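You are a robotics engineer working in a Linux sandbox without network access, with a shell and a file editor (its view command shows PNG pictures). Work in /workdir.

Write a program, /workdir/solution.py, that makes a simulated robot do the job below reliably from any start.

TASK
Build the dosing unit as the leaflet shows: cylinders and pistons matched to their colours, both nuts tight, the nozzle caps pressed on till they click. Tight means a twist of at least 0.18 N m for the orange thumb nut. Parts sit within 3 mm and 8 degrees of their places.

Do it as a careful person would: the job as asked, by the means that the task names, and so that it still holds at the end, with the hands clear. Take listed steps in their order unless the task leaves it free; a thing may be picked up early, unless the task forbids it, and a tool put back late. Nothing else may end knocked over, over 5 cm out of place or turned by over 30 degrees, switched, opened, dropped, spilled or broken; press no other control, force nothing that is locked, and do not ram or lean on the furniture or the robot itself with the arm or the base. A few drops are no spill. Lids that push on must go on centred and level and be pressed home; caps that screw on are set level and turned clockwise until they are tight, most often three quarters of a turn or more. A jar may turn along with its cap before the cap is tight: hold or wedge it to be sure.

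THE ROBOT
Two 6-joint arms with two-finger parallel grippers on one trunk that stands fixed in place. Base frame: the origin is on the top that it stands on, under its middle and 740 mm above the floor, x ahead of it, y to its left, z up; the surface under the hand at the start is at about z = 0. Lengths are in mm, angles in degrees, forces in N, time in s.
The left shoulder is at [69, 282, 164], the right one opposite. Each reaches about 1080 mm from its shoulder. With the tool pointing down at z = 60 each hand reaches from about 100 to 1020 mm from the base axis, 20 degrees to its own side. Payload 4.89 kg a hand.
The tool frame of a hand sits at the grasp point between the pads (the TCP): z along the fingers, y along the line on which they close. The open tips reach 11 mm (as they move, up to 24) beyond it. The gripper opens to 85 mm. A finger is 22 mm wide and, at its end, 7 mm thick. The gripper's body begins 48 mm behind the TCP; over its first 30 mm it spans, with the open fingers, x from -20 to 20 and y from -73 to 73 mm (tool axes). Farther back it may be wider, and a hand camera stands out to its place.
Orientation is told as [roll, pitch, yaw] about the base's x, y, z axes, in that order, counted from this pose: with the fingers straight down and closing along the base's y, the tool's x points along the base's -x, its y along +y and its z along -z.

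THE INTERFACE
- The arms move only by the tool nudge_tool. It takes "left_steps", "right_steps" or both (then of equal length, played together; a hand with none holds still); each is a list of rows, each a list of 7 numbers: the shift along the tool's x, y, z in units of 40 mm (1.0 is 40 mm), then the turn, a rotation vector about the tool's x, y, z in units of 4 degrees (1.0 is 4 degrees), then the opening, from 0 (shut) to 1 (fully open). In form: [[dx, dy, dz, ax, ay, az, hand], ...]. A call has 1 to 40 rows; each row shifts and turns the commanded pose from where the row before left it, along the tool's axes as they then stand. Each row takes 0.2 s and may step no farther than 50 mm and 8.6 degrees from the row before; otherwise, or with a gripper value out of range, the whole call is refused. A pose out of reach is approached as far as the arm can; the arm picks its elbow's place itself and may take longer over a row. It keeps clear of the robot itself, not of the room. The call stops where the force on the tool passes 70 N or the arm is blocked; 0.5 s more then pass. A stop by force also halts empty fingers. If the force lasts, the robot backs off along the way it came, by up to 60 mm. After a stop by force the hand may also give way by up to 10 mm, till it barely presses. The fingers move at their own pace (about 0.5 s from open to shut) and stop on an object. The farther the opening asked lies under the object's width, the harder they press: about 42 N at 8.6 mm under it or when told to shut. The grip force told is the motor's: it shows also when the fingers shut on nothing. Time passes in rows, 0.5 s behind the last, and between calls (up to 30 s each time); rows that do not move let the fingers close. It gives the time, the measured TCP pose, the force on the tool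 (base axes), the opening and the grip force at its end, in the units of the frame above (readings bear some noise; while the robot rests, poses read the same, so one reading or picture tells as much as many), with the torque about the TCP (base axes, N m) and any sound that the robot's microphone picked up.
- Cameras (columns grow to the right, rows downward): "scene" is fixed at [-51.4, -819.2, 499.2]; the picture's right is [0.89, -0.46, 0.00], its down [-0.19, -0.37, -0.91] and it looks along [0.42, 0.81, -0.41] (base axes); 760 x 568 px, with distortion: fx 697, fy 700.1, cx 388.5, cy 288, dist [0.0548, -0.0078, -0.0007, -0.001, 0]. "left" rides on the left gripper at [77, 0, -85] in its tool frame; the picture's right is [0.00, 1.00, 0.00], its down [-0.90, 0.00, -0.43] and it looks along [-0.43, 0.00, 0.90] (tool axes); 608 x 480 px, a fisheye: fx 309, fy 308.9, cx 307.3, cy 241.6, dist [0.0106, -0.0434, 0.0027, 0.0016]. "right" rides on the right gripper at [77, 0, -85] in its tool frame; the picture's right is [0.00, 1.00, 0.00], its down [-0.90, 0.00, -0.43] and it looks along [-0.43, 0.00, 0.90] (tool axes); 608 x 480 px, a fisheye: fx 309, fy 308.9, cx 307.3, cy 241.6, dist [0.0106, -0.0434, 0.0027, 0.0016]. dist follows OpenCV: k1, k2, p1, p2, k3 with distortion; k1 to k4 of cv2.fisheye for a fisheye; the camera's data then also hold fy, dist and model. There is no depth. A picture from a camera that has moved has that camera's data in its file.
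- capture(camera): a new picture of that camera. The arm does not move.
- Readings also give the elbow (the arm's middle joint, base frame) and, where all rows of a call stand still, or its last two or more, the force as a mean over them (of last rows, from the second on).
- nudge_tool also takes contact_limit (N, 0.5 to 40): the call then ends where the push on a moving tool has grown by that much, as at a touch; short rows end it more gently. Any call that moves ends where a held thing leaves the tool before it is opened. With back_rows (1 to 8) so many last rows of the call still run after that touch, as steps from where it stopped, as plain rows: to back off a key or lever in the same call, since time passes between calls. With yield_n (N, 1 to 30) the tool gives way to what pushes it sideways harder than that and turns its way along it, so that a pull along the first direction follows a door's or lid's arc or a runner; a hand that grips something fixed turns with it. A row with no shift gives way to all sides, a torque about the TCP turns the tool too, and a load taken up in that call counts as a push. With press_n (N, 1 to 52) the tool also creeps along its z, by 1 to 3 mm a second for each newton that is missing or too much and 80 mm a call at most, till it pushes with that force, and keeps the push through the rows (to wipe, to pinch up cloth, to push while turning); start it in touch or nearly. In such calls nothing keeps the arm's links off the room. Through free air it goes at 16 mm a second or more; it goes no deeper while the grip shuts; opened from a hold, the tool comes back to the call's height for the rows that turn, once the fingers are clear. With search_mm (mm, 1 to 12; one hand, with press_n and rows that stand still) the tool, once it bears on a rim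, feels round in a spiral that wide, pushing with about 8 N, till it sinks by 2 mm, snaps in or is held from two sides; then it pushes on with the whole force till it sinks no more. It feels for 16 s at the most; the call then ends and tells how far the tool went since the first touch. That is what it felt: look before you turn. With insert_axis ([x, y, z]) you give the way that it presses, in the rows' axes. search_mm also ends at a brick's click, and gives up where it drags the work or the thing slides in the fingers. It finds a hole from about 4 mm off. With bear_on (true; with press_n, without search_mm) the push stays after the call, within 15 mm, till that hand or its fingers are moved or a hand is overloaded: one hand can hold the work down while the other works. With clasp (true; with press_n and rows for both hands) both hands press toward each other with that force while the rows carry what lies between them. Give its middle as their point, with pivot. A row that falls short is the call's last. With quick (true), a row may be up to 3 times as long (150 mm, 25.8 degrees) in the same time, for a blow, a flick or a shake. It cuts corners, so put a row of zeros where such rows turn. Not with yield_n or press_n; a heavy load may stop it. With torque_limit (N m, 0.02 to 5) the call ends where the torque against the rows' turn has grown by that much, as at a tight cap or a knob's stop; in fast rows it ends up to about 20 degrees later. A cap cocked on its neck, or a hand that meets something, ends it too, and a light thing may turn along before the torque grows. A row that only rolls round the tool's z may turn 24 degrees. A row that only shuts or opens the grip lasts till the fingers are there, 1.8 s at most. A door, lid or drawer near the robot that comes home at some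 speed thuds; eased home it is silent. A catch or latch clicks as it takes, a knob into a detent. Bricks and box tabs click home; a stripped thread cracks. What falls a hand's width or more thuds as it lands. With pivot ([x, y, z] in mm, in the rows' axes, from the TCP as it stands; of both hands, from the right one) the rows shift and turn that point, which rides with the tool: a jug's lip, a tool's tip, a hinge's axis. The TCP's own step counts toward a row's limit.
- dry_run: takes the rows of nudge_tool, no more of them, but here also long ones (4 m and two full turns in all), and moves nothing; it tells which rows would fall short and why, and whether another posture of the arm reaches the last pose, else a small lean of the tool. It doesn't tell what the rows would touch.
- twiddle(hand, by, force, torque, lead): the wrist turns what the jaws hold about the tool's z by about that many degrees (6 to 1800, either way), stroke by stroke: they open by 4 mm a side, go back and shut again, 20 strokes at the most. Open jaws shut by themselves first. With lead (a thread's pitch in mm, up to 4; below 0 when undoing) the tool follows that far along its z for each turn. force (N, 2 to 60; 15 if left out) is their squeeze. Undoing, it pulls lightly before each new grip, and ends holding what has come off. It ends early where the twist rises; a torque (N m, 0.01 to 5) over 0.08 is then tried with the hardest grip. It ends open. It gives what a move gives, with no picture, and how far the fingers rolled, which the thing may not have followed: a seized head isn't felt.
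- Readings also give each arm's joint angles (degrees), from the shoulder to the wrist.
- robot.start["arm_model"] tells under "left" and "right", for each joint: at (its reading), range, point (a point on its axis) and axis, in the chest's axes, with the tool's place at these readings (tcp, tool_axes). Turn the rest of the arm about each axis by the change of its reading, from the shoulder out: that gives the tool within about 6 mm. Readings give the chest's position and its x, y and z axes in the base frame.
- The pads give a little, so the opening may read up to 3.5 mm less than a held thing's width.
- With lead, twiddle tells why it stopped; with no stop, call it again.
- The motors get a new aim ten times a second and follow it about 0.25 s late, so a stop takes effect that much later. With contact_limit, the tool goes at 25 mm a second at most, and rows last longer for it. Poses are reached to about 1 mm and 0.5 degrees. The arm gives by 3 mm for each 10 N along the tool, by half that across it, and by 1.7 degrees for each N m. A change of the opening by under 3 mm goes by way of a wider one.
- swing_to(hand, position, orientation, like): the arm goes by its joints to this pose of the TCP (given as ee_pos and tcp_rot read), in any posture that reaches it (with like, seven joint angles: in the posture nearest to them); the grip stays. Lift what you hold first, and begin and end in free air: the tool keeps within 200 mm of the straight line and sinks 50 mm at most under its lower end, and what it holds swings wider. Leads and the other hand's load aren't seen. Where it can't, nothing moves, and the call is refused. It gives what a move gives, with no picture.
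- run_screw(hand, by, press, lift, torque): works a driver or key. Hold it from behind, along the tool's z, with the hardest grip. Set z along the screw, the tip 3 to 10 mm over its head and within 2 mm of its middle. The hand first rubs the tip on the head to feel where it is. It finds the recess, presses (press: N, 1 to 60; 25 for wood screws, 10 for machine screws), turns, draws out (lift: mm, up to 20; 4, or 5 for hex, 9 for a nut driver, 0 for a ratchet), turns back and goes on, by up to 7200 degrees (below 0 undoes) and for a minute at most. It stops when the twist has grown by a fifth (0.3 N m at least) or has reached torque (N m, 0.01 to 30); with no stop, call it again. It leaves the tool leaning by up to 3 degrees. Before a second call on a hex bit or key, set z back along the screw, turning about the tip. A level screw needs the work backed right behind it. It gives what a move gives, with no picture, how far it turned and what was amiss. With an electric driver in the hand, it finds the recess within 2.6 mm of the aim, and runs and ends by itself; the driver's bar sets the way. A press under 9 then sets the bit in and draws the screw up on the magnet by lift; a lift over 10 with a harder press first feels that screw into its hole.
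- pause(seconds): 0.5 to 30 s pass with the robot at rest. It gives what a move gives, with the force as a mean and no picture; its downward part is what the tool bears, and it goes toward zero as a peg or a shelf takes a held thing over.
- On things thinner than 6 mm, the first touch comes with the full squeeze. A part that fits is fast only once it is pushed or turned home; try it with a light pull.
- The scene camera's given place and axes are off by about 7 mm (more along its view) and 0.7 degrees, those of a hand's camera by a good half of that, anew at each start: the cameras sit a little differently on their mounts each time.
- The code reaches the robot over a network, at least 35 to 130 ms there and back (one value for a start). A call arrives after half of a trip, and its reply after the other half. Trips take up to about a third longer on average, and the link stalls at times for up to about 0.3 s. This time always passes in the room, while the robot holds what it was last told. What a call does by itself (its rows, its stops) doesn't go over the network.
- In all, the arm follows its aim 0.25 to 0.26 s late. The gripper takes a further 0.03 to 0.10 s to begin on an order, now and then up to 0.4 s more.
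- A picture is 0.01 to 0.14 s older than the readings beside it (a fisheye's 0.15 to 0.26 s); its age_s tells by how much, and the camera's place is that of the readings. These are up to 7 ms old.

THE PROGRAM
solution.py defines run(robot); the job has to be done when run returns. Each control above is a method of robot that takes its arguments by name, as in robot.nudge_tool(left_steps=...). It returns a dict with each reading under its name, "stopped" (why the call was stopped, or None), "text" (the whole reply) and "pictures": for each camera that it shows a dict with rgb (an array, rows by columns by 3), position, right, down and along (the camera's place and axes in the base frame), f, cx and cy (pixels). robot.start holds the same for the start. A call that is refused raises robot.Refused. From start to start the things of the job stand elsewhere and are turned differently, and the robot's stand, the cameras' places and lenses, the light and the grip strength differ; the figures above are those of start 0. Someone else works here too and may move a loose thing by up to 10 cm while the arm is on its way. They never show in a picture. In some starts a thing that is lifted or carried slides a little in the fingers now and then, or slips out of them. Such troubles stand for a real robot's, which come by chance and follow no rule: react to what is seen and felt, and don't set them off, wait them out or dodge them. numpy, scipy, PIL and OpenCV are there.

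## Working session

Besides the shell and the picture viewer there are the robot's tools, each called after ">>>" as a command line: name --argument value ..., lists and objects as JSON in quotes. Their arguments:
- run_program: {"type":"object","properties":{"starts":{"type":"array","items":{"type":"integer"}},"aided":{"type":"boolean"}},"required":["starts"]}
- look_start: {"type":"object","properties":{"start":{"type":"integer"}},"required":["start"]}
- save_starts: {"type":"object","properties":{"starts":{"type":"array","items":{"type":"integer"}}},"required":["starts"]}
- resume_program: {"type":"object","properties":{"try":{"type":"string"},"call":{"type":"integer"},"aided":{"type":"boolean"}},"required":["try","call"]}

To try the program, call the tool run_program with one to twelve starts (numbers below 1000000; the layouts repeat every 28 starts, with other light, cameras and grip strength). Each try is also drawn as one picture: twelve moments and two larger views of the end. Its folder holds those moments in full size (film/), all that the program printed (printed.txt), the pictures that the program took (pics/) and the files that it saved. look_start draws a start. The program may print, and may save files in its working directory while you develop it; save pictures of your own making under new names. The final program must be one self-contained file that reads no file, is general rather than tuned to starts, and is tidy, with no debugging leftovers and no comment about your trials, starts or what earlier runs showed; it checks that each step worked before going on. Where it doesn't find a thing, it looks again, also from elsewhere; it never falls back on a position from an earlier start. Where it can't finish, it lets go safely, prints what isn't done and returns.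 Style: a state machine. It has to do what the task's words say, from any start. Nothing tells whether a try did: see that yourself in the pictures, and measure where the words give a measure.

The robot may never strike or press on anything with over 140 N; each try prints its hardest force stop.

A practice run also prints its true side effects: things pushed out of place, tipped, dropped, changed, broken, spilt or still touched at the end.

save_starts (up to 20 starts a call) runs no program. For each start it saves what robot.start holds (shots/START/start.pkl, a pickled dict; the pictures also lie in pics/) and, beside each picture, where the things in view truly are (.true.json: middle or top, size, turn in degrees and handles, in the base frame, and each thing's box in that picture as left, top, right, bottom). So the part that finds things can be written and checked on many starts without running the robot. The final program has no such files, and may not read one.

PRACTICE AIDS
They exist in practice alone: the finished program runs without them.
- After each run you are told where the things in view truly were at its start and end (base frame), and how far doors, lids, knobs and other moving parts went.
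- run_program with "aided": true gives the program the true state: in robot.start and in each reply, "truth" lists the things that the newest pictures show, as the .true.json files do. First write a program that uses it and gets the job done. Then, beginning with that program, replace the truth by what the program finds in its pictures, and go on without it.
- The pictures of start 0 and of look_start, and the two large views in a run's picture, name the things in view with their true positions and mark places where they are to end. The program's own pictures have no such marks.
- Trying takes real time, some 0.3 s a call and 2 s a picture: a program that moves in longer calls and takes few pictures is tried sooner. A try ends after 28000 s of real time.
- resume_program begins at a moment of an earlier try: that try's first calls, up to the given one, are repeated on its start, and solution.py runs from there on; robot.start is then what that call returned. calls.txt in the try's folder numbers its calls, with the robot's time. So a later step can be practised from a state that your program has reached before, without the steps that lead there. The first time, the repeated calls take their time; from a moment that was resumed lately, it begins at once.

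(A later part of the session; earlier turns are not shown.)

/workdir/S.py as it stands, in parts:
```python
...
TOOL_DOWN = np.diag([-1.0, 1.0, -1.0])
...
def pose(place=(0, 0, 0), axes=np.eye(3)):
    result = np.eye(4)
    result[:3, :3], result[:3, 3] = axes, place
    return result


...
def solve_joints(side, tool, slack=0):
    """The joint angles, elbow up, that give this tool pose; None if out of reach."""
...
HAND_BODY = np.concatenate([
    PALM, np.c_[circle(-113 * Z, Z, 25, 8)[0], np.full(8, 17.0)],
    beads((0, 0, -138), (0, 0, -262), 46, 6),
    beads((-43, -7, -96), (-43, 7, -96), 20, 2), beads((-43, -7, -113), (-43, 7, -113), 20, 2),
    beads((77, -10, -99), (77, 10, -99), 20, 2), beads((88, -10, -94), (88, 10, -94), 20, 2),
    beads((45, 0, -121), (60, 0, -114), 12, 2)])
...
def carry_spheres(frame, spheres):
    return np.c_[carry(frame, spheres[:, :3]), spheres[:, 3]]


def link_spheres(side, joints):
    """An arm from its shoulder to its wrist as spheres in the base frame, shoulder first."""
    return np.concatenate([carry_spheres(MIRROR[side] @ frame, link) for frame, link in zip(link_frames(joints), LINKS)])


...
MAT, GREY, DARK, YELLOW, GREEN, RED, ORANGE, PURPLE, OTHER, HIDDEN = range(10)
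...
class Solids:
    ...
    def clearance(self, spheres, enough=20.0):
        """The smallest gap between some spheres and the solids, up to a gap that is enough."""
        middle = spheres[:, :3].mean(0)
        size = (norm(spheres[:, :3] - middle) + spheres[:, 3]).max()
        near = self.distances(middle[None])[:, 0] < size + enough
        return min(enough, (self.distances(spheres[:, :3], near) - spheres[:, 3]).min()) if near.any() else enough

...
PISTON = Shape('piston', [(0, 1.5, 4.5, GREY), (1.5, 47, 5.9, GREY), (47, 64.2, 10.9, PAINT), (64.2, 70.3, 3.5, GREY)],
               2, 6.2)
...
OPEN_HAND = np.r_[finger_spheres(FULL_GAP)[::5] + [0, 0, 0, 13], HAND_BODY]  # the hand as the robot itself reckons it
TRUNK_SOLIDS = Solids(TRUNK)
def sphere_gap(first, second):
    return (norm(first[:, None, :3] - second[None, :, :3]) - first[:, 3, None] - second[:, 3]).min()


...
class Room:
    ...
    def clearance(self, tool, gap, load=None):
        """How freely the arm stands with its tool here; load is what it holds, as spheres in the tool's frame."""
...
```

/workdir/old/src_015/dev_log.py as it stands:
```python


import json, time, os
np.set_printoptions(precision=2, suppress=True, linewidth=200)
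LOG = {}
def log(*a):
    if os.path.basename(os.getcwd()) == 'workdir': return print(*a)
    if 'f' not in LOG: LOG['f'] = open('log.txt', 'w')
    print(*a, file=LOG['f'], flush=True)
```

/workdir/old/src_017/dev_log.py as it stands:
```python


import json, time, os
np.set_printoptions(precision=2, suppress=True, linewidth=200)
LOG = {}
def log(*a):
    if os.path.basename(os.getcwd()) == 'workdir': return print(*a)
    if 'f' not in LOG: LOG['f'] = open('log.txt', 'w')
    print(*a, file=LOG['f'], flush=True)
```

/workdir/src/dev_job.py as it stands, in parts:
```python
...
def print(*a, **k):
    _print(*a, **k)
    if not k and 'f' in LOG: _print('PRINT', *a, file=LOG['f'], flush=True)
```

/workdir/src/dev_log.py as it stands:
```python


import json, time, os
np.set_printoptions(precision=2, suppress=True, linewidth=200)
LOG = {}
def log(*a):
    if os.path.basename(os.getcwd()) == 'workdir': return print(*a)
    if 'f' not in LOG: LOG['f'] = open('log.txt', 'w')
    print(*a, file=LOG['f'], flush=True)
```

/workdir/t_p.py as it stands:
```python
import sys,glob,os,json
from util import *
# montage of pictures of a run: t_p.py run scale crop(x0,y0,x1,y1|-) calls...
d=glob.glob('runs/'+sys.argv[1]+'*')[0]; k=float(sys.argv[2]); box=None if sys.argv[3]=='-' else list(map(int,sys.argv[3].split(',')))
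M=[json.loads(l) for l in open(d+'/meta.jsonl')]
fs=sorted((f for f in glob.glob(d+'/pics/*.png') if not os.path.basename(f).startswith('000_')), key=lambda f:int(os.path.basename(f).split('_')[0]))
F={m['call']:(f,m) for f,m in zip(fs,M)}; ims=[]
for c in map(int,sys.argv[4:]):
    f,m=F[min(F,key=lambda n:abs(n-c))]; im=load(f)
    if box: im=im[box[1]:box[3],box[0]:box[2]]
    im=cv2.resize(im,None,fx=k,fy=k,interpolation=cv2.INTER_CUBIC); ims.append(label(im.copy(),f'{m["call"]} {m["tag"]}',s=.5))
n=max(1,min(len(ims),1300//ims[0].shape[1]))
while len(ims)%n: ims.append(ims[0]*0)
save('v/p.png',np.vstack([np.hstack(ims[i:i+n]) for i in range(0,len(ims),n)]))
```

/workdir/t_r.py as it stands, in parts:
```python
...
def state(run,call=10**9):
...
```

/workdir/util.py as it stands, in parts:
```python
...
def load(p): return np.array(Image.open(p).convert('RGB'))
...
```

```bash
cd /workdir && python3 - <<'E'
import json,glob
for s in sorted(map(int,[d.split('/')[1] for d in glob.glob('shots/*')])):
    seen={}
    for f in glob.glob(f'shots/{s}/**/*.true.json',recursive=True):
        T=json.load(open(f)); T=T if isinstance(T,list) else T.get('things',T)
        for t in T:
            if 'nozzle' in t['name'] and 'cap' not in t['name']: seen[tuple(t.get('centre',t.get('middle')))]=t.get('tilt')
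    odd={k:v for k,v in seen.items() if v is None or abs(v-90)>3}
    if odd: print(s,s%28,odd)
E
python3 t_p.py 018_start2805 2 180,60,500,330 18 22 41 43 45 33
```

```text
5 5 {(461.0, -85.0, 27.0): 25}
33 5 {(461.0, -85.0, 27.0): 25}
61 5 {(461.0, -85.0, 27.0): 25}
```

View /workdir/v/p.png

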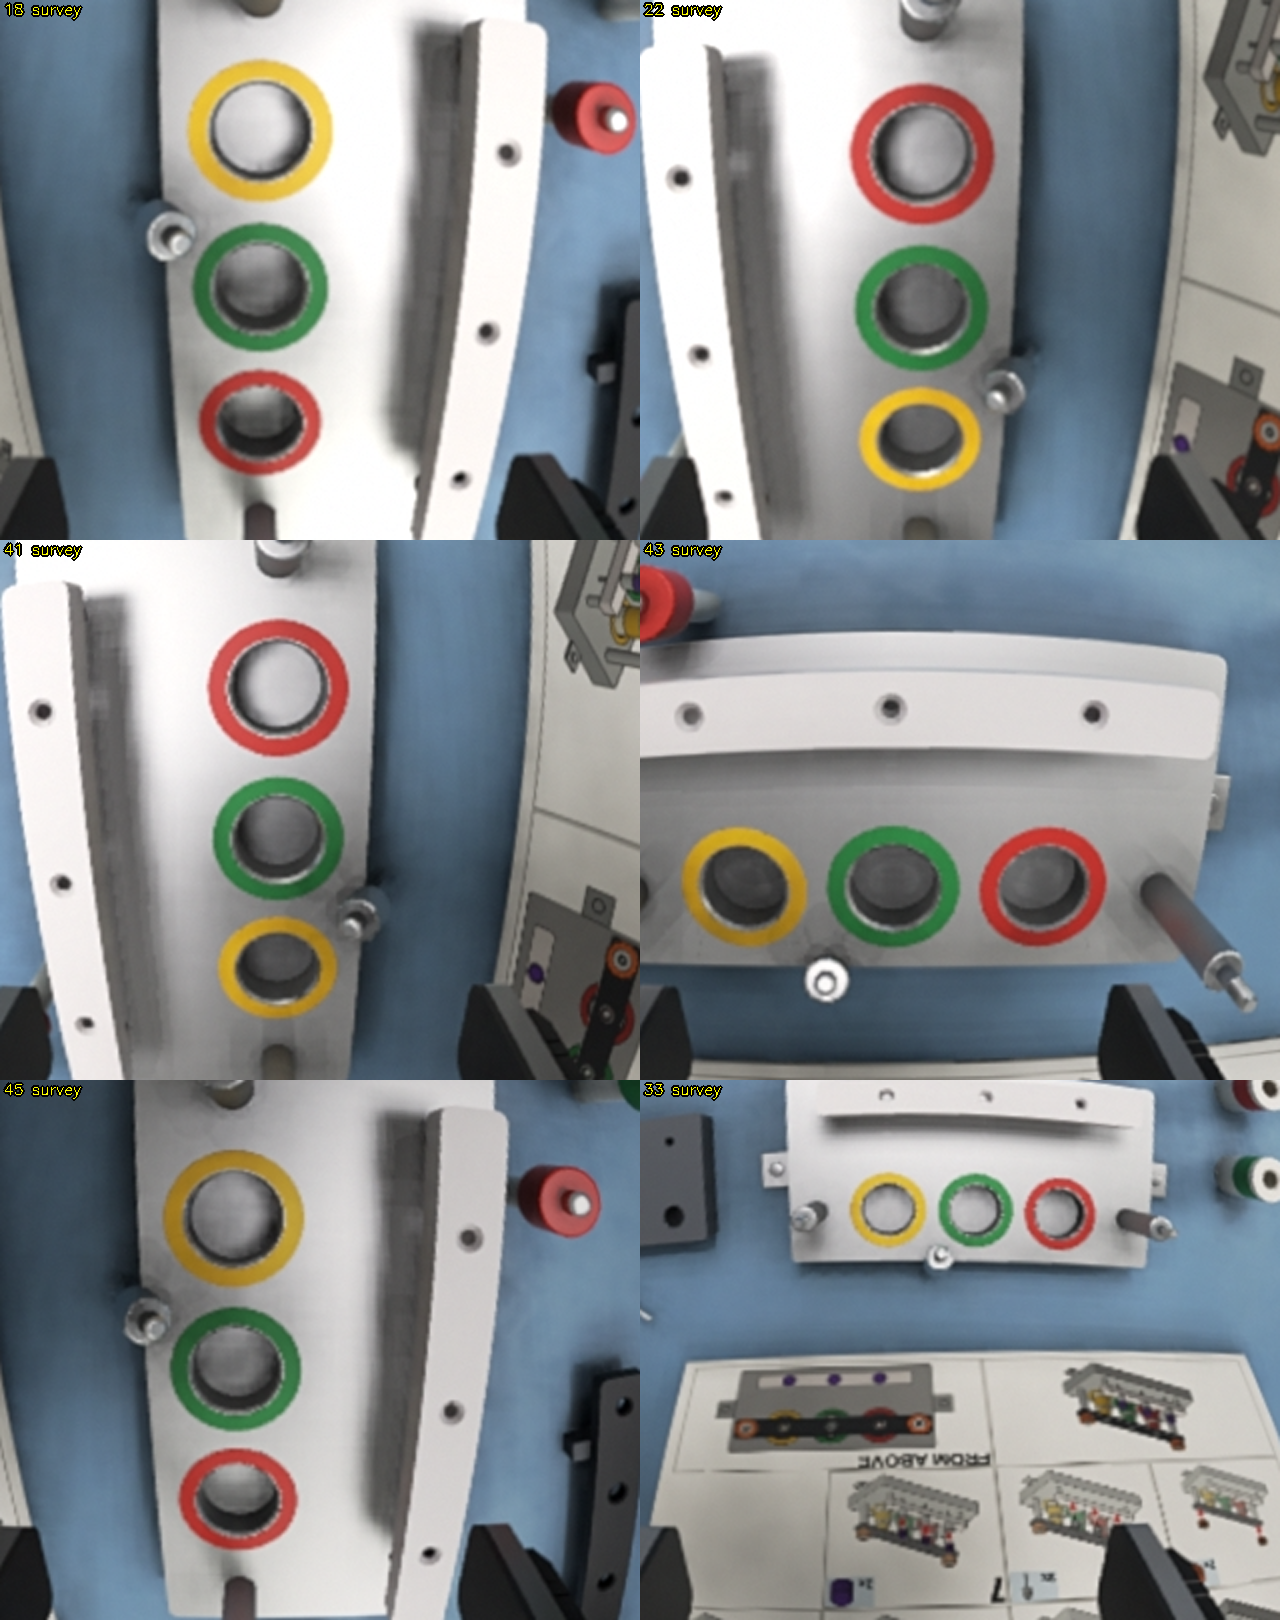

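```bash
cd /workdir && cat src/m1_camera.py src/m2_edges.py; cat t_w.py; cat fake.py
```

```text
# ---------------------------------------------------------------- cameras

CAMERA_MOUNT = pose([77.0, 0.0, -85.0], rotation(-Y * 25.5) @ rotation(Z * 90))
MAT, GREY, DARK, YELLOW, GREEN, RED, ORANGE, PURPLE, OTHER, HIDDEN = range(10)
COLOUR_NAMES = {YELLOW: 'yellow', GREEN: 'green', RED: 'red'}
MAT_TINT = np.array([0.78, 1.0, 1.19])
IMAGE_CIRCLE, PALM_ROW = 308, 410  # pixels: beyond these a picture shows nothing of the room


class Eye:
    """A hand camera: how it sits on its mount, and how it renders colour."""

    def __init__(self):
        self.correction = np.zeros(6)
        self.mat_tint = None

    @property
    def mount(self):
        return CAMERA_MOUNT @ pose(self.correction[:3], rotation(self.correction[3:]))

    def balance(self, rgb):
        """The picture with colour cast and exposure taken out; the blue mat is the reference."""
        sample = rgb[:280:3, ::3].reshape(-1, 3).astype(float) + 1
        sample = sample[(sample[:, 1] > 40) & (sample.max(1) < 254)]
        tints = np.log(sample / sample[:, 1:2])
        if self.mat_tint is None:
            counts, reds, blues = np.histogram2d(tints[:, 0], tints[:, 2], 80, [(-1, 1), (-1, 1)])
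            counts = ndimage.gaussian_filter(counts, 1)
            peaks = np.argwhere((counts == ndimage.maximum_filter(counts, 5)) & (counts > 0.3 * counts.max()))
            red, blue = max(peaks, key=lambda peak: peak[1] - peak[0])
            self.mat_tint = np.median(tints[norm(tints - [reds[red], 0, blues[blue]]) < 0.1], axis=0)
        on_mat = norm(tints - self.mat_tint) < 0.1
        level = np.median(sample[on_mat, 1]) if on_mat.mean() > 0.05 else 120
        return rgb * (MAT_TINT / np.exp(self.mat_tint) * 120 / level).astype(np.float32)


class View:
    """One picture of a hand camera, with the place it was taken from."""

    def __init__(self, eye, picture, tool, gap):
        self.eye, self.tool, self.gap = eye, tool, gap
        self.focal = np.array([picture['f'], picture['fy']])
        self.middle = np.array([picture['cx'], picture['cy']])
        self.dist = picture['dist']
        self.image = cv2.GaussianBlur(eye.balance(picture['rgb']), (0, 0), 0.6)
        self.labels = self.classify()
        self.frame = self.fingers = self.slim = self.girth = None
        self.update()

    def update(self):
        """Takes over the eye's present calibration."""
        self.frame = self.tool @ self.eye.mount
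        self.fingers = self.cover(carry_spheres(self.tool, finger_spheres(round(self.gap))))

    @property
    def origin(self):
        return self.frame[:3, 3]

    def lens_gain(self, off_axis):
        return 1 + sum(k * off_axis ** (2 * n + 2) for n, k in enumerate(self.dist))

    def project(self, points):
        local = (np.asarray(points, float) - self.origin) @ self.frame[:3, :3]
        out = np.hypot(local[..., 0], local[..., 1]) + 1e-9
        off_axis = np.minimum(np.arctan2(out, local[..., 2]), 1.4)
        scale = off_axis * self.lens_gain(off_axis) / out
        return local[..., :2] * scale[..., None] * self.focal + self.middle

    def rays(self, pixels):
        flat = (np.asarray(pixels, float) - self.middle) / self.focal
        out = norm(flat) + 1e-9
        off_axis = out
        for _ in range(6):
            off_axis = out / self.lens_gain(off_axis)
        local = np.concatenate([flat * (np.sin(off_axis) / out)[..., None],
                                np.cos(off_axis)[..., None]], -1)
        return local @ self.frame[:3, :3].T

    def at_height(self, pixels, height):
        rays = self.rays(pixels)
        return self.origin + rays * ((height - self.origin[2]) / np.minimum(rays[..., 2:], -0.02))

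    def labels_at(self, points, labels=None):
        """The label that each point shows with; HIDDEN if a finger is in the way."""
        pixels = np.rint(self.project(points)).astype(int)
        rows, columns = self.labels.shape
        where = np.clip(pixels[..., 1], 0, rows - 1), np.clip(pixels[..., 0], 0, columns - 1)
        beside = np.abs((points - self.tool[:3, 3]) @ self.tool[:3, 1]) > self.gap / 2 + 1
        return np.where(self.fingers[where] & beside, HIDDEN, (self.labels if labels is None else labels)[where])

    def cover(self, spheres):
        """The pixels that some spheres cover."""
        mask = np.zeros(self.labels.shape, np.uint8)
        sizes = self.focal[0] * np.arcsin(np.minimum(spheres[:, 3] / norm(spheres[:, :3] - self.origin), 0.9))
        for pixel, size in zip(self.project(spheres[:, :3]), sizes):
            cv2.circle(mask, (int(round(pixel[0])), int(round(pixel[1]))), int(size + 2.5), 1, -1)
        return mask > 0

    def classify(self):
        """Gives each pixel the label of its colour."""
        hue, saturation, value = cv2.split(cv2.cvtColor(self.image, cv2.COLOR_RGB2HSV))
        labels = np.full(hue.shape, GREY, np.uint8)
        labels[value < 55] = DARK
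        labels[(hue > 190) & (hue < 232) & (saturation > 0.19) & (value > 35)] = MAT
        labels[(hue > 190) & (hue < 232) & (saturation > 0.58) & (value > 35)] = OTHER
        vivid = (saturation > 0.3) & (value > 28)
        for label, low, high in ((RED, 0, 9), (ORANGE, 9, 33), (YELLOW, 33, 70), (GREEN, 90, 175),
                                 (PURPLE, 236, 305), (RED, 330, 361)):
            labels[vivid & (hue >= low) & (hue < high)] = label
        rows, columns = np.indices(labels.shape)
        labels[(np.hypot(columns - self.middle[0], rows - self.middle[1]) > IMAGE_CIRCLE) | (rows > PALM_ROW)] = HIDDEN
        labels[[0, -1]] = labels[:, [0, -1]] = HIDDEN
        return labels


# ---------------------------------------------------------------- fitting models to edges

def snap_to_edges(view, points, tangents, reach):
    """Finds the picture's edge within reach pixels across each point of a model's outline.

    Gives the edges' pixels, the directions across them and a weight for each.
    """
    pixels = view.project(points)
    along = unit(view.project(points + 0.1 * tangents) - pixels)
    normals = np.stack([-along[:, 1], along[:, 0]], 1)
    steps = np.arange(-reach - 1, reach + 1.01, 0.25)
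    strips = (pixels[:, None] + steps[:, None] * normals[:, None]).astype(np.float32)
    shades = cv2.remap(view.image, strips[..., 0], strips[..., 1], cv2.INTER_CUBIC,
                       borderMode=cv2.BORDER_REPLICATE)
    slope = norm(shades[:, 4:] - shades[:, :-4]) / np.sqrt(shades.mean((1, 2)).clip(0) + 5)[:, None]
    steps = steps[3:-3]
    before, here, after = slope[:, :-2], slope[:, 1:-1], slope[:, 2:]
    peaks = np.sqrt(here) * (here >= before) * (here >= after) * np.exp(-0.7 * (steps / reach) ** 2)
    best = np.arange(len(points)), peaks.argmax(1)
    bend = np.minimum(before[best] - 2 * here[best] + after[best], -1e-6)
    offsets = steps[best[1]] + 0.125 * np.clip((before[best] - after[best]) / bend, -2, 2)
    weights = np.clip(here[best] / 0.9 - 0.2, 0, 1) * (peaks[best] > 0)
    weights *= view.labels_at(points) != HIDDEN
    return pixels + offsets[:, None] * normals, normals, weights


def sharpness(views, outline, frame):
    """How well a model's outline in some frame lies on edges in the views, up to 1."""
    marks = [np.zeros(5)]
    for view in views:
        points, tangents = outline(view, frame)
        if len(points):
            edges, _, weights = snap_to_edges(view, carry(frame, points), tangents @ frame[:3, :3].T, 3)
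            marks.append(np.sqrt(weights) * np.exp(-(norm(edges - view.project(carry(frame, points))) / 2) ** 2))
    return np.concatenate(marks).mean()


def fit_edges(views, outline, locate, start, doubt, reaches):
    """Adjusts some numbers till a rigid model's outline lies on the edges in the views.

    outline(view, frame) gives the points and tangents that show, in the model's frame, and
    locate(numbers) gives that frame. doubt tells how far each number may stray from its start.
    Gives the numbers, and the share of the outline that found its edge.
    """
    start = np.asarray(start, float)
    numbers, share = start, 0.0
    for reach in reaches:
        frame, found = locate(numbers), []
        for view in views:
            points, tangents = outline(view, frame)
            shown = view.labels_at(carry(frame, points)) != HIDDEN
            if shown.any():
                edges = snap_to_edges(view, carry(frame, points[shown]), tangents[shown] @ frame[:3, :3].T, reach)
                found.append((view, points[shown], *edges))
        if not found:
            break

        def misses(trial):
            frame = locate(trial)
            return np.concatenate([((view.project(carry(frame, points)) - edges) * normals).sum(1)
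                                   for view, points, edges, normals, _ in found])

        weights = np.concatenate([item[-1] for item in found])
        slack = max(0.5, reach / 4)

        def residuals(trial):
            miss = misses(trial) / slack
            return np.r_[np.sign(miss) * np.sqrt(weights * np.log1p(miss ** 2)), (trial - start) / doubt]

        numbers = least_squares(residuals, numbers, x_scale=np.minimum(doubt, 3), diff_step=None,
                                xtol=1e-4, max_nfev=15).x
        share = float(np.mean((np.abs(misses(numbers)) < 0.8) * (weights > 0.15)))
    return numbers, share


# ---------------------------------------------------------------- the unit's base

PITCH, PLATE_TOP, RING_RADIUS = 54.0, 28.2, 23.25
POST_Y, POST_TOP, STUD_TOP = 98.0, 87.0, 104.0
RAIL_X, RAIL_TOP, RAIL_MOUTH = -68.0, 66.0, 3.7


def level_frame(x, y, z, yaw):
    return pose((x, y, z), rotation(Z * yaw))


def ring_outline(view, frame):
    rims = [circle(np.array([0, slot * PITCH, PLATE_TOP]), Z, RING_RADIUS) for slot in (-1, 0, 1)]
    points, outward = (np.concatenate(part) for part in zip(*rims))
    painted = np.isin(view.labels_at(carry(frame, points - 3 * outward)), list(COLOUR_NAMES))
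    return points[painted], np.cross(Z, outward[painted])


def find_rings(view):
    """The base's x, y, z and yaw and each colour's slot, if its three rings show in the view."""
    xs, ys = np.arange(120, 760, 2.0), np.arange(-440, 440, 2.0)
    cells = lattice(xs, ys, [PLATE_TOP])
    labels = view.labels_at(cells).reshape(len(xs), len(ys))
    radius = 2 * np.hypot(*np.mgrid[-14:15, -14:15])
    ring = (radius > 17.5) & (radius < 23)
    beside = (radius < 15) | ((radius > 25) & (radius < 28))
    pattern = ring / ring.sum() - beside / beside.sum()
    centres = {}
    for colour in COLOUR_NAMES:
        match = cv2.filter2D((labels == colour).astype(np.float32), -1, pattern)
        if match.max() < 0.45:
            return None
        centres[colour] = cells[match.argmax()]
    first, middle, last = sorted(centres, key=lambda colour: centres[colour][1])
    step = (centres[last] - centres[first]) / 2
    if abs(norm(step) - PITCH) > 5 or norm(centres[first] + step - centres[middle]) > 5:
        return None
    return np.r_[centres[middle][:2], 0, bearing(step) - 90], {first: -1, middle: 0, last: 1}


def calibrate(eye, views):
    """Finds how a camera sits on its mount from its views of the rings.

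    Gives the base's frame as this arm sees it and each colour's slot, or None.
    """
    edges, slots, start = [], None, None
    for view in views:
        view.update()
        rings = find_rings(view)
        if rings is None:
            continue
        start, slots = rings
        numbers, share = fit_edges([view], ring_outline, lambda n: level_frame(*n), start, [20, 20, 20, 5], (4, 2))
        frame = level_frame(*numbers)
        points, tangents = ring_outline(view, frame)
        if share > 0.6 and len(points) > 50:
            edges.append((view, points, *snap_to_edges(view, carry(frame, points), tangents @ frame[:3, :3].T, 1.5)))
    if len(edges) < 4:
        return None

    def residuals(numbers):
        eye.correction, (x, y, yaw, swell) = numbers[:6], numbers[6:]
        misses = []
        for view, points, pixels, normals, weights in edges:
            view.frame = view.tool @ eye.mount
            miss = view.project(carry(level_frame(x, y, 0, yaw), points)) - pixels
            misses.append(((miss * normals).sum(1) + swell) * weights)
        return np.concatenate(misses)

    numbers = least_squares(residuals, np.r_[eye.correction, start[[0, 1, 3]], 0]).x
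    fit = least_squares(residuals, numbers, loss='soft_l1', f_scale=0.3)
    spread = np.median(np.abs(residuals(fit.x)))
    log(len(edges), fit.x, spread)  # DEV
    return (level_frame(*fit.x[6:8], 0, fit.x[8]), slots) if spread < 0.5 else None
import S,sys,pickle,os
from S import *
import dv
from util import save,label
def world(run):
    V,U=dv.survey(S,run); found=U['right']; lg=S.log; S.log=lambda *a:None
    job=Job.__new__(Job); job.hunches=[]; job.examined=[]
    w=job.world=World(found[0],V); w.parts=parts_of_unit(*found); job.take_stock(V,w.parts)
    for part in w.parts:
        if part.shape is BAR and part.frame is not None and part.frame[2,3]>BAR_REST/2: w.fix(rest_solids(part.frame))
    w.add_strangers(); S.log=lg
    return job,w,V
def top(w,path):
    xs,ys=np.arange(860,-100,-1.5),np.arange(700,-800,-1.5); g=lattice(xs,ys,[0.]); im=np.zeros((len(g),3))+40
    for z in (3,10,20,35,60,90,130,180):
        for so,c in ((w.fixtures,(1,1,1)),(w.strangers,(1.5,.4,.4)),([s for p in w.parts for s in p.solids],(1.5,1.3,0))):
            for s in so:
                near=np.flatnonzero(norm(g[:,:2]-s[0][:2,3])<norm(s[1])+1)
                im[near[Solids([s]).distances(g[near]+z*Z)[0]<0]]=np.array(c)*(90+z*.8)
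    save(path,np.clip(im,0,255).reshape(len(xs),len(ys),3).astype(np.uint8))
if __name__=='__main__':
    job,w,V=world(sys.argv[1]); top(w,'v/w.png')
    for s in w.strangers: print(s[0][:3,3].round(),s[1].round())
    print(w.wall)
import S,pickle,time,sys
from S import *
from dv import KN
from lay import things
BX=[425,425,325,425,375,425,425,375,325,375,425,325,425,375,425,375,425,375,425,375,425,425,425,425,425,425,425,375]
BY=[-110,-60,40,-160,40,-60,-60,-10,40,-60,-60,-110,-110,-110,40,-10,-60,-110,-60,-160,40,-160,-110,-10,-60,40,-60,-110]
class M: pass
def world_of(i):
    T=things(i); lf=[t for t in T.values() if t['name']=='leaflet']; base=level_frame(BX[i],BY[i],0,0)
    w=World.__new__(World); w.base=base; w.wall=BX[i]+319
    c,yaw=(lf[0]['centre'],lf[0]['yaw']+90) if lf else ([BX[i]+211,BY[i],0],0)
    L=level_frame(c[0],c[1],0,yaw)@pose(-96*X); half,slope=215,265/np.cos(np.radians(28))
    w.fixtures=TRUNK+base_solids(base)+[box(ORIGIN,(w.wall,-2000,0),(2000,2000,2000)),box(L@pose(-X,rotation(Y*28)),(0,-half,0),(90,half,slope+8)),box(L,(15,-half,0),(260,half,12))]
    w.strangers=[box(base@pose((62,0,0)) if i==26 else base,(-70.5,-310.5,0),(14.5,-169.5,28)),box(pose((400,BY[i]+680,0)),(-300,-50,0),(300,50,285))]+[pillar(base,x,y,0,25,r) for x,y,r in [(-97,-357,17),(-97,-427,17),(-105,-497,19),(-18,-350,13),(42,-350,13),(72,-410,13),(2,-410,13)]]
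    w.fix([]); w.parts=parts_of_unit(base,{3:-1,4:0,5:1})
    for t in T.values():
        k=[b for a,b in KN.items() if t['name'].endswith(a)]
        if 'bar' in t['name']:
            p=w.parts[6]; p.frame=level_frame(*t['centre'][:2],12,t['yaw']+90); w.fixtures+=rest_solids(p.frame)
        if not k: continue
        sh=getattr(S,k[0]); col=getattr(S,t['name'].split()[0].upper(),S.GREY)
        ax=S.rotation(S.Z*t['yaw'])@S.rotation(S.X*t['tilt'])@S.Z
        if i==13 and sh is PISTON and t['tilt']: ax=slanted(bearing(np.array([71.84,-295.34])-t['centre'][:2]),6.2)
        if t['tilt']==25: ax=slanted(160,65)
        p=[p for p in w.parts if p.shape is sh and p.colour==col and p.frame is None][0]
        f=axial_frame(np.array(t['centre'])-ax*sh.length/2,ax); p.frame=f
        f[2,3]+=sh.rest_height(ax)-p.key[2]
    w.mat=M(); xs,ys=np.arange(90,850,3.),np.arange(-760,620,3.); w.mat.cells=lattice(xs,ys,[0.]).reshape(len(xs),len(ys),3); w.mat.free=np.ones(w.mat.cells.shape[:2],bool)
    return w
def slant(h): return 'F' if h.depth<0 else 'N' if h.width<5 else round(np.degrees(np.arctan2(h.axes[2,0],-h.axes[2,2])))
DRAW=True
def top(w,p,i):
    from util import save,label
    g=lattice(np.arange(110,-110,-1.),np.arange(110,-110,-1.),[0.])+p.key*[1,1,0]; im=np.zeros((len(g),3))+60
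    for z in (3,8,20,35,60,90,130,180):
        for so,c in ((w.solids(p),np.array([1,1,1])),(p.solids,np.array([1.6,1.2,0]))):
            im[Solids(so).distances(g+z*Z).min(0)<0]=c*(90+z*.9)
    save(f'v/top_{i:02d}_{p.shape.name}{int(p.key[0])}.png',label(np.clip(im,0,255).reshape(220,220,3).astype(np.uint8),f'{i} {p.key[:2].round()}',s=.4))
if __name__=='__main__':
  for i in map(int,sys.argv[1:]):
    w=world_of(i); o=f'{i}: '; t0=time.time(); at={s:tool_pose(s,PARKS[0]) for s in SIDES}; bad=''
    for n in range(20):
        todo=[p for p in w.parts if not p.seated]
        if not todo: break
        group=[p for p in todo if p.shape is todo[0].shape]; best=None
        best=make_plan(w,group)
        if not best and DRAW: top(w,group[0],i)
        if not best: o+=f' NONE {[(str(p),p.key.round()) for p in group]}'; group[0].frame=group[0].seat; group[0].seated=True; w.fix(group[0].solids); continue
        p,pl=best.part,best; direct=norm(pl.target.frame[:3,3]-p.seat[:3,3])<1
        if pl.cost>(30 if p.shape is NOZZLE else 12) or not direct: o+=f' | {p} {pl.side[0]}{"*" if pl.park[0]<-50 else ""} c{pl.cost:.0f} b{slant(pl.hold)} g{pl.pick_gap-pl.hold.width:.0f}/{pl.place_gap-pl.hold.width:.0f} l{pl.lift:.0f}'+('' if direct else f' STAGE {p.key.round()}')
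        room=Room(pl.side,w.solids(p),pl.park); f=p.frame@pl.turn; g=grip_pose(f,pl.hold); grip=inverse(g)@f
        hover=shifted(g,Z*HOVER); over=shifted(pl.target.frame@inverse(grip),Z*(pl.target.mouth-pl.target.frame[2,3]+25))
        r1=room.route(at[pl.side],hover,pl.pick_gap); r2=room.route(hover,over,pl.hold.width,carry_spheres(grip,p.shape.spheres))
        if r1 is None or r2 is None: o+=f' [route {p} {r1 and len(r1)} {r2 and len(r2)}]'
        at[pl.side]=shifted(over,Z*30); at[SIDES[pl.side]]=tool_pose(SIDES[pl.side],pl.park)
        p.frame=pl.target.frame; p.seated=direct; w.fix(p.solids*int(direct))
    print(o,'  %.0fs'%(time.time()-t0),flush=True)
```

```bash
cd /workdir && cat dv.py; for f in t_n.py t_n2.py t_h.py t_q6.py t_k.py; do echo "--- $f"; head -c 1300 $f; done; python3 build.py lib; time python3 fake.py 5 9 12
```

```text
from util import *
PAL=np.array([[70,110,150],[190,190,190],[20,20,20],[255,230,0],[0,200,0],[255,0,0],[255,130,0],[170,0,255],[0,255,255],[90,60,60]],np.uint8)
import importlib, sys
def views(S, run, tags=None):
    "rebuilds the views of a run with module S"
    d=glob.glob(f'runs/{run}*')[0]
    fs=sorted((f for f in glob.glob(d+'/pics/*.png') if not os.path.basename(f).startswith('000_')), key=lambda f:int(os.path.basename(f).split('_')[0]))
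    M=[json.loads(l) for l in open(d+'/meta.jsonl')]
    eyes={'left':S.Eye(),'right':S.Eye()}; out=[]
    for f,m in zip(fs,M):
        if tags and m['tag'] not in tags: continue
        p=json.load(open(f[:-3]+'json')); p['rgb']=load(f)
        v=S.View(eyes[m['side']],p,np.array(m['tool']),m['gap']); v.meta=m; v.side=m['side']; v.rgb=p['rgb']; out.append(v)
    for v in out: v.update()
    return out
def oldviews(S):
    "views of the early start-0 runs, calibrated"
    eyes={'left':S.Eye(),'right':S.Eye()}
    def get(n,run='009'):
        D=pickle.load(open(glob.glob(f'runs/{run}*/{n}.pkl')[0],'rb')); s=list(D['pictures'])[0]; d=D['read']
        T=S.pose(d[s+'_ee_pos'],S.Rotation.from_euler('xyz',d[s+'_tcp_rot'],degrees=True).as_matrix()@S.TOOL_DOWN)
        v=S.View(eyes[s],D['pictures'][s],T,d[s+'_finger_gap']); v.side=s; return v
    get('g07','007'); get('g16','007')
    S.calibrate(eyes['right'],[get('g%02d'%i,'007') for i in range(6)]); S.calibrate(eyes['left'],[get('g%02d'%i,'007') for i in (10,11,12,15,13)]+[get('cyly_t'),get('cylg_h')])
    return get
def draw(v,P,k=6,pad=10,box=None,im=None,col=(255,0,255),gain=1.):
    u=v.project(P); lo=np.maximum(u.min(0)-pad,0).astype(int); hi=(u.max(0)+pad).astype(int)
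    if box is not None: lo=np.array(box[:2]); hi=np.array(box[2:])
    im=np.clip(up((v.image if im is None else im)[lo[1]:hi[1],lo[0]:hi[0]],k)*gain,0,255).astype(np.uint8).copy()
    for q in (u-lo+.5)*k-.5: cv2.circle(im,(int(q[0]*16),int(q[1]*16)),20,col,-1,cv2.LINE_AA,4)
    return im
KN={'pump cylinder':'CYLINDER','piston':'PISTON','orange thumb nut':'NUT','purple nozzle cap':'CAP','filling nozzle':'NOZZLE'}
def survey(S,run):
    V=views(S,run,('survey','ring')); pr=S.log; S.log=lambda *a:None; U={}
    for side in ('left','right'):
        W=[v for v in V if v.side==side and v.meta['tag'] in ('survey','ring')]; U[side]=S.calibrate(W[0].eye,W)
    S.log=pr
    for v in V: v.update()
    return V,U
def truth(S,V):
    T={(t['name'],tuple(t['centre'])):t for v in V for t in v.meta['truth']}; out=[]
    for t in T.values():
        k=[b for a,b in KN.items() if t['name'].endswith(a)]
        if not k: continue
        sh=getattr(S,k[0]); col=getattr(S,t['name'].split()[0].upper(),S.GREY)
        ax=S.rotation(S.Z*t['yaw'])@S.rotation(S.X*t['tilt'])@S.Z
        out.append((sh,col,np.array(t['centre'])-ax*sh.length/2,ax))
    return out
SH=dict(cylinder='CYLINDER',piston='PISTON',bar='BAR',nut='NUT',nozzle='NOZZLE',cap='CAP')
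def part_of(S,m):
    w=m['name'].split(); sh=getattr(S,SH[w[-1]]); col={'bar':S.DARK,'nut':S.ORANGE,'nozzle':S.GREY,'cap':S.PURPLE}.get(w[-1]) or getattr(S,w[0].upper())
    return S.Part(sh,col,None if m['frame'] is None else np.array(m['frame']))
def calviews(S,run,tags):
    "views with the calibration that the run had"
    V=views(S,run,('survey',)+tuple(tags))
    for v in V:
        if v.meta['tag']!='survey': v.eye.correction=np.array(v.meta['correction'])
    for v in V: v.update()
    return V
--- t_n.py
import S,sys
from S import *
from dv import *
rows=[]
for run in sys.argv[1:]:
    V,U=survey(S,'012_start'+run); T=truth(S,V); w=World(U['right'][0],V)
    known=Solids(w.fixtures+[s for sh,c,ft,ax in T if sh is not NOZZLE for s in sh.solids(axial_frame(ft,ax))])
    for v in V: mark_slim(v,known)
    for sh,c,ft,ax in T:
        if sh is not NOZZLE: continue
        key=ft+ax*42
        W=witnesses(V,key+8*Z,w.screens,6); ims=[]
        print(run,key,[int(100*match(sh,c,v,key[None],ax[None])[0]) for v in W],[int(norm(v.origin-key)) for v in W])
        if joint_match(sh,c,W,key[None],ax[None])[0]>.85: continue
        key=ft+ax*30
        for v in (W+[None]*6)[:6]:
            if v is None: ims+= [np.zeros((110,110,3),np.uint8)]*2; continue
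            u=v.project(key); r=int(v.focal[0]*42/norm(key-v.origin))
            M=np.array([[55/r,0,55-u[0]*55/r],[0,55/r,55-u[1]*55/r]])
            ims.append(cv2.warpAffine(v.image,M,(110,110),flags=cv2.INTER_CUBIC)); ims.append(cv2.warpAffine(PAL[v.slim],M,(110,110),flags=0))
        rows+=ims
save('v/n.png',mosaic(rows,12))
--- t_n2.py
import fake,S
from S import *
w=fake.world_of(23)
for p in w.parts[:9]: p.frame=p.seat; p.seated=True; w.fix(p.solids)
p=[p for p in w.parts if p.shape is NOZZLE and abs(p.key[1]+161)<5][0]
for side in SIDES:
  room=Room(side,w.solids(p),PARKS[0]); o=[]
  for h in RESCUE_HOLDS+HOLDS[NOZZLE]:
    for t in turns(NOZZLE):
        f=p.frame@t
        if lean(f[:3,:3]@h.axes)<40:
            T=grip_pose(f,h); c=room.shaft(T,h.width+5)
            if c>-1.5:
                fs=carry_spheres(T,finger_spheres(round(h.width+5))); d=room.solids.distances(fs[:,:3])-fs[:,3]; i,j=np.unravel_index(d.argmin(),d.shape)
                o.append((round(c,1),fake.slant(h),h.point[2],h.depth,round(T[2,1],2),carry(inverse(w.base),fs[j,:3]).round().tolist()))
  for x in sorted(o,key=lambda x:-x[0])[:7]: print(side,x)
--- t_h.py
import S
from S import *
from dv import *
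D={}
for run in sorted(glob.glob('runs/012*')):
    V,U=survey(S,run[5:]); T=truth(S,V)
    for v in V:
        hsv=cv2.cvtColor(v.image,cv2.COLOR_RGB2HSV)
        def add(k,P):
            u=np.rint(v.project(P)).astype(int); ok=(u[:,1]>2)&(u[:,1]<270)&(norm(u-v.middle)<290)&(u[:,0]>2)&(u[:,0]<605)
            h=hsv[u[ok,1],u[ok,0]]; D.setdefault(k,[]).append(h); D.setdefault((k,run[-4:],v.side),[]).append(h)
        for sh,col,foot,ax in T:
            if sh is not NOZZLE and ax[2]<.9 or 0.1<ax[2]<.99: continue
            key=foot+ax*sh.key_height; w=unit(v.origin-key); k=int(round(angle_between(w,ax)/10)); t=unit(w-ax*(w@ax)); P,L=sh.portraits[0][k],sh.portraits[1][k]
            W=key+P@np.array([t,np.cross(ax,t),ax])
            add((sh.name,col),W[L==PAINT]); add((sh.name,'grey'),W[L==GREY]); add('out',W[L==OUTSIDE])
        f=U[v.side][0]
        for c,s in U[v.side][1].items(): add(('ring',c),carry(f,circle(np.array([0,54*s,28.]),Z,20.3)[0]))
        add('plate',carry(f,lattice(np.arange(-40,-25,5.),np.arange(-80,80,10.),[28])))
        add('rail',carry(f,lattice([-72,-64],[-80,-30,30,80],[66])))
        add('rack',carry(f,lattice([-30,-20],np.arange(-290,-190,10.),[28])))
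for k,h in D.items():
    h=np.concatenate(h)
    if len(--- t_q6.py
from t_q import *
import t_r
okl=[];bad=[]
for d in D:
    room=Room('right',TRUNK,d['park']); n=d['row']-1 if d['row'] else len(d['J'])
    f=lambda j:room.leeway(tool_pose('right',j),link_spheres('right',j))
    if n: okl.append(min(f(j) for j in d['J'][max(0,n-10):n]))
    if d['row']: bad.append((round(f(d['J'][n])),d['J'][n].round().tolist(),d['why'][-9:]))
print('fails',sorted(bad)[::-1][:12]); print('ok pct',np.percentile(okl,[1,5,10,25,50]))
for run,ns,park in (('015_start2813',(148,159),0),('015_start2812',(243,393,455,459),1)):
    for n,st,side,T in t_r.poses('runs/'+run):
        if n in ns: print(n,Room(side,TRUNK,PARKS[park]).leeway(T,link_spheres(side,solve_joints(side,T))))
--- t_k.py
exec(open('src/m0_geometry.py').read())
import lib0,time
np.set_printoptions(precision=1,suppress=True)
for side in ('right','left'):
    q=np.array([20,10,80,70,100,40.]); T=tool_pose(side,q); p,R=lib0.fk(side,q); print(T[:3,3]-p,np.abs(T[:3,:3]-R).max(),solve_joints(side,T))
t=time.time()
for i in range(1000): solve_joints('left',T)
print(time.time()-t)
for p,y in [((300,-120,330),0),((470,-120,330),0),((470,-350,330),0),((330,-350,330),-90),((200,-150,330),-135),((400,-480,400),0)]:
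    print(p,y,solve_joints('right',pointing_down(p,y)))
import pickle
d=pickle.load(open('shots/0/start.pkl','rb')); print(d.keys()); print(d['text'])
5:  | nozzle r c5 b90 g14/8 l0 STAGE [ 469. -317.    8.] NONE [('nozzle', array([456., -83.,  39.]))]   40s
9:  | nozzle r c6 b115 g14/8 l0 STAGE [ 180. -282.    8.] | nozzle r c16 b105 g8/8 l0 STAGE [ 275. -356.    8.]   27s
12:  | green piston r c27 b65 g14/8 l3 | nozzle r c15 bF g14/8 l0 STAGE [ 108. -268.    8.]   23s
real	1m30.944s
user	1m29.850s
sys	0m0.817s
```

```bash
cd /workdir && grep -n "green piston\|SETBACK" runs/018_start2812/log.txt | grep -v "lead" | head -24; awk '$2=="grasp" && $4=="right"' runs/018_start2812/moves.txt | tail -14 | cut -c1-170; grep -n "fell\|short" runs/018_start2812/calls.txt | head -5; cat t_q.py
```

```text
26:   green piston (array([ 154.91, -353.76,   55.6 ]), array([ 0., -0.,  1.]))
57:== t283 call 135 green piston [ 154.91 -353.76   55.6 ] right c26 slant 65 g14/8 lift 6.0 to [ 425.01 -109.89   22.  ]
58:recheck green piston 1.0 0.79 [ 154.35 -353.7    55.6 ] [ 0. -0.  1.]
59:!! SETBACK in grasp: the right arm did not get through: it fell short
64:== t310 call 148 green piston [ 154.11 -353.76   55.6 ] right c41 slant 65 g14/8 lift 6.0 to [ 425.01 -109.89   22.  ]
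65:recheck green piston 0.94 0.75 [ 154.1  -353.81   55.6 ] [0. 0. 1.]
66:!! SETBACK in grasp: the right arm did not get through: it fell short
71:== t338 call 160 green piston [ 154.12 -354.14   55.6 ] right c57 slant 65 g14/8 lift 6.0 to [ 425.01 -109.89   22.  ]
72:recheck green piston 1.02 0.76 [ 154.12 -353.93   55.6 ] [0. 0. 1.]
73:!! SETBACK in grasp: the right arm did not get through: it fell short
78:== t367 call 172 green piston [ 154.56 -353.71   55.6 ] right c67 slant 65 g14/8 lift 0.0 to [195. 140.   0.]
79:recheck green piston 0.83 0.82 [ 154.33 -353.75   55.6 ] [ 0. -0.  1.]
80:!! SETBACK in grasp: the right arm did not get through: it fell short
85:== t395 call 184 green piston [ 154.25 -353.81   55.6 ] right c82 slant 65 g14/8 lift 0.0 to [195. 140.   0.]
86:recheck green piston 1.0 0.74 [ 154.43 -353.68   55.6 ] [ 0. -0.  1.]
87:!! SETBACK in grasp: the right arm did not get through: it fell short
92:== t424 call 197 green piston [ 154.31 -353.89   55.6 ] right c97 slant 65 g14/8 lift 0.0 to [195. 140.   0.]
93:recheck green piston 0.89 0.75 [ 153.93 -354.01   55.6 ] [0. 0. 1.]
94:!! SETBACK in grasp: the right arm did not get through: it fell short
99:PRINT no grip was found for the green piston
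102:PRINT Not done: green piston, drive bar, nut, nut, nozzle, nozzle, nozzle, cap, cap, cap
153 grasp nudge_tool right 2 t 326.7 [162.1, -346.0, 83.0] [-0.3, 64.9, 44.7] F [0.7, -0.5, 0.1] M [0.0, 0.0, 0.03] gap 35.9 0.1  
163 grasp nudge_tool right 6 t 352.8 [161.3, -347.1, 103.1] [-0.2, 64.8, 44.8] F [0.2, 0.0, -1.3] M [0.03, -0.03, -0.02] gap 36.0 0.0  
164 grasp nudge_tool right 9 t 354.6 [161.0, -347.6, 86.7] [-0.2, 64.9, 44.9] F [0.5, -0.8, 0.1] M [-0.05, -0.02, -0.03] gap 36.0 0.0  
165 grasp nudge_tool right 2 t 355.4 [161.0, -347.6, 86.7] [-0.2, 64.9, 44.9] F [0.3, 0.2, 0.5] M [0.01, -0.01, -0.02] gap 36.0 0.1  
175 grasp nudge_tool right 6 t 380.9 [161.7, -346.2, 104.0] [0.3, 65.1, 45.4] F [0.3, 0.5, 0.3] M [-0.01, 0.01, 0.0] gap 35.8 0.0  
176 grasp nudge_tool right 9 t 382.7 [161.4, -345.6, 83.4] [0.3, 65.1, 45.4] F [0.6, 1.0, 0.2] M [-0.01, -0.02, 0.03] gap 35.8 0.1  
177 grasp nudge_tool right 2 t 383.5 [161.4, -345.6, 83.5] [0.3, 65.1, 45.4] F [0.2, -0.1, -0.2] M [-0.01, 0.03, -0.02] gap 35.8 0.0  
187 grasp nudge_tool right 6 t 409.2 [161.3, -345.0, 102.8] [0.1, 64.9, 44.9] F [0.0, 0.3, 0.2] M [-0.02, 0.0, -0.01] gap 35.9 0.1  
188 grasp nudge_tool right 2 t 410.2 [160.9, -346.1, 102.9] [0.1, 64.9, 44.9] F [0.0, 0.0, -0.2] M [0.03, 0.02, 0.01] gap 35.9 0.2  
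189 grasp nudge_tool right 9 t 412.1 [162.7, -347.8, 84.0] [0.1, 64.9, 44.9] F [-0.4, 0.9, -0.1] M [0.02, 0.0, 0.01] gap 35.9 0.1  
190 grasp nudge_tool right 2 t 412.9 [162.6, -347.8, 84.1] [0.1, 64.9, 44.9] F [-0.1, -0.1, 0.2] M [0.02, 0.0, -0.01] gap 35.9 0.0  
200 grasp nudge_tool right 6 t 438.4 [161.4, -346.6, 102.7] [-0.5, 64.7, 44.6] F [-0.6, 0.6, -0.1] M [0.02, -0.03, 0.0] gap 35.6 0.0  
201 grasp nudge_tool right 9 t 440.2 [160.4, -346.2, 85.8] [0.6, 64.9, 45.6] F [-0.3, 1.2, 0.0] M [0.04, 0.02, -0.03] gap 35.6 0.1  
202 grasp nudge_tool right 2 t 441.0 [160.4, -346.2, 85.9] [0.7, 64.9, 45.6] F [-0.1, 0.4, 0.9] M [-0.02, 0.02, 0.0] gap 35.6 0.1  
import pickle,re,collections,S
from S import *
D=pickle.load(open('runs/016_start2813/probe.pkl','rb'))
C=collections.Counter(); R=[]
for d in D:
    t=d['reply']['text']; m=re.search(r'\(row (\d+): (.*?); short by ([\d.]+) mm and ([\d.]+)',t)
    d['row'],d['why'],d['short']=(int(m[1]),m[2],float(m[3])) if m else (None,t[:60],0)
    C[d['why']]+=1
if __name__=='__main__':
    print(C); print([d['reply'] for d in D if d['row']][:2], [d['reply'] for d in D if not d['row']][:1])
```

```bash
cd /workdir && python3 t_q.py | cut -c1-1500; python3 - <<'E'
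from t_r import *
w,m=state('018_start2812',135)
p=[p for p in w.parts if p.shape is PISTON and p.colour==GREEN][0]; print(p.key)
for z in (103,84,68):
    T=pose((161.4,-346,z),Rotation.from_euler('xyz',[0,65,45],degrees=True).as_matrix()@TOOL_DOWN); j=solve_joints('right',T); l=link_spheres('right',j); hand=carry_spheres(T,OPEN_HAND)
    nf=len(OPEN_HAND)-len(HAND_BODY)
    print(z,j.round(), 'fing-trunk',TRUNK_SOLIDS.clearance(hand[:nf],200).round(),'body-trunk',TRUNK_SOLIDS.clearance(hand[nf:],200).round(),'fing-sh',sphere_gap(hand[:nf],l[:3]).round(),'body-sh',sphere_gap(hand[nf:],l[:3]).round(),'body-upper',sphere_gap(hand[nf:],l[3:14]).round(),'fore',sphere_gap(hand,l[14:19]).round(),'wr',sphere_gap(l[22:],l[:10]).round(), 'low',(l[:,2]-l[:,3]).min().round(),(hand[:,2]-hand[:,3]).min().round())
    print(T[:3,:3].round(2).tolist(), l[2].round())
E
```

```text
Counter({'every row is in reach': 407, "the arm would meet the robot's body": 160, 'the arm would meet the other arm': 33})
[{'stopped': None, 'text': "right hand would fall short: row 20, 21, 22, 23, 24, 25, 26 (row 20: the arm would meet the robot's body; short by 12.0 mm and 0.0 degrees; no clear posture reaches the last pose from here; it does with the tool turned by [-11.0, 7.0, 8.0] degrees about the base axes)", 'right hand would fall short': "row 20, 21, 22, 23, 24, 25, 26 (row 20: the arm would meet the robot's body; short by 12.0 mm and 0.0 degrees; no clear posture reaches the last pose from here; it does with the tool turned by [-11.0, 7.0, 8.0] degrees about the base axes)", 'pictures': {}}, {'stopped': None, 'text': "right hand would fall short: row 26 (row 26: the arm would meet the robot's body; short by 6.0 mm and 0.0 degrees; no clear posture reaches the last pose from here; it does with the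 tool turned by [-1.0, 11.0, 11.0] degrees about the base axes)", 'right hand would fall short': "row 26 (row 26: the arm would meet the robot's body; short by 6.0 mm and 0.0 degrees; no clear posture reaches the last pose from here; it does with the tool turned by [-1.0, 11.0, 11.0] degrees about the base axes)", 'pictures': {}}] [{'stopped': None, 'text': 'every row is in reach', 'every row is in reach': '', 'pictures': {}}]
[ 154.91 -353.76   55.6 ]
103 [ 19.   2. 137.  76. 114. -12.] fing-trunk 41.0 body-trunk 89.0 fing-sh 26.0 body-sh 81.0 body-upper 96.0 fore 130.0 wr 149.0 low 96.0 76.0
[[-0.3, -0.71, -0.64], [-0.3, 0.71, -0.64], [0.91, 0.0, -0.42]] [  12. -278.  164.   68.]
84 [ 19.   5. 138.  80. 114. -12.] fing-trunk 41.0 body-trunk 89.0 fing-sh 37.0 body-sh 76.0 body-upper 94.0 fore 138.0 wr 143.0 low 96.0 57.0
[[-0.3, -0.71, -0.64], [-0.3, 0.71, -0.64], [0.91, 0.0, -0.42]] [  12. -278.  164.   68.]
68 [ 19.   7. 139.  84. 114. -12.] fing-trunk 39.0 body-trunk 89.0 fing-sh 47.0 body-sh 72.0 body-upper 94.0 fore 144.0 wr 138.0 low 96.0 41.0
[[-0.3, -0.71, -0.64], [-0.3, 0.71, -0.64], [0.91, 0.0, -0.42]] [  12. -278.  164.   68.]
```

```bash
cd /workdir && ls runs/018_start2812/film | head -20; ls shots/12 shots/12/*; cat build.py
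```

```text
00_0s.png
01_18s.png
02_46s.png
03_63s.png
04_85s.png
05_133s.png
06_171s.png
07_206s.png
08_248s.png
09_295s.png
10_407s.png
11_469s.png
shots/12/start.pkl

shots/12:
pics
start.pkl

shots/12/pics:
000_left.json
000_left.png
000_left.true.json
000_right.json
000_right.png
000_right.true.json
000_scene.json
000_scene.png
000_scene.true.json
import sys,glob,re
mods=sorted(glob.glob('src/m*.py'))
def text(extra=(),dev=True):
    s=''.join(open(f).read() for f in mods+list(extra))
    if not dev: s=''.join(l for l in s.splitlines(True) if '# DEV' not in l)
    return s
if __name__=='__main__':
    a=sys.argv[1:]
    if a and a[0]=='final': open('solution.py','w').write(text(dev=False))
    elif a and a[0]=='lib': open('S.py','w').write(text(['src/dev_log.py']))
    else: open('solution.py','w').write(text(['src/dev_log.py']+a))
```

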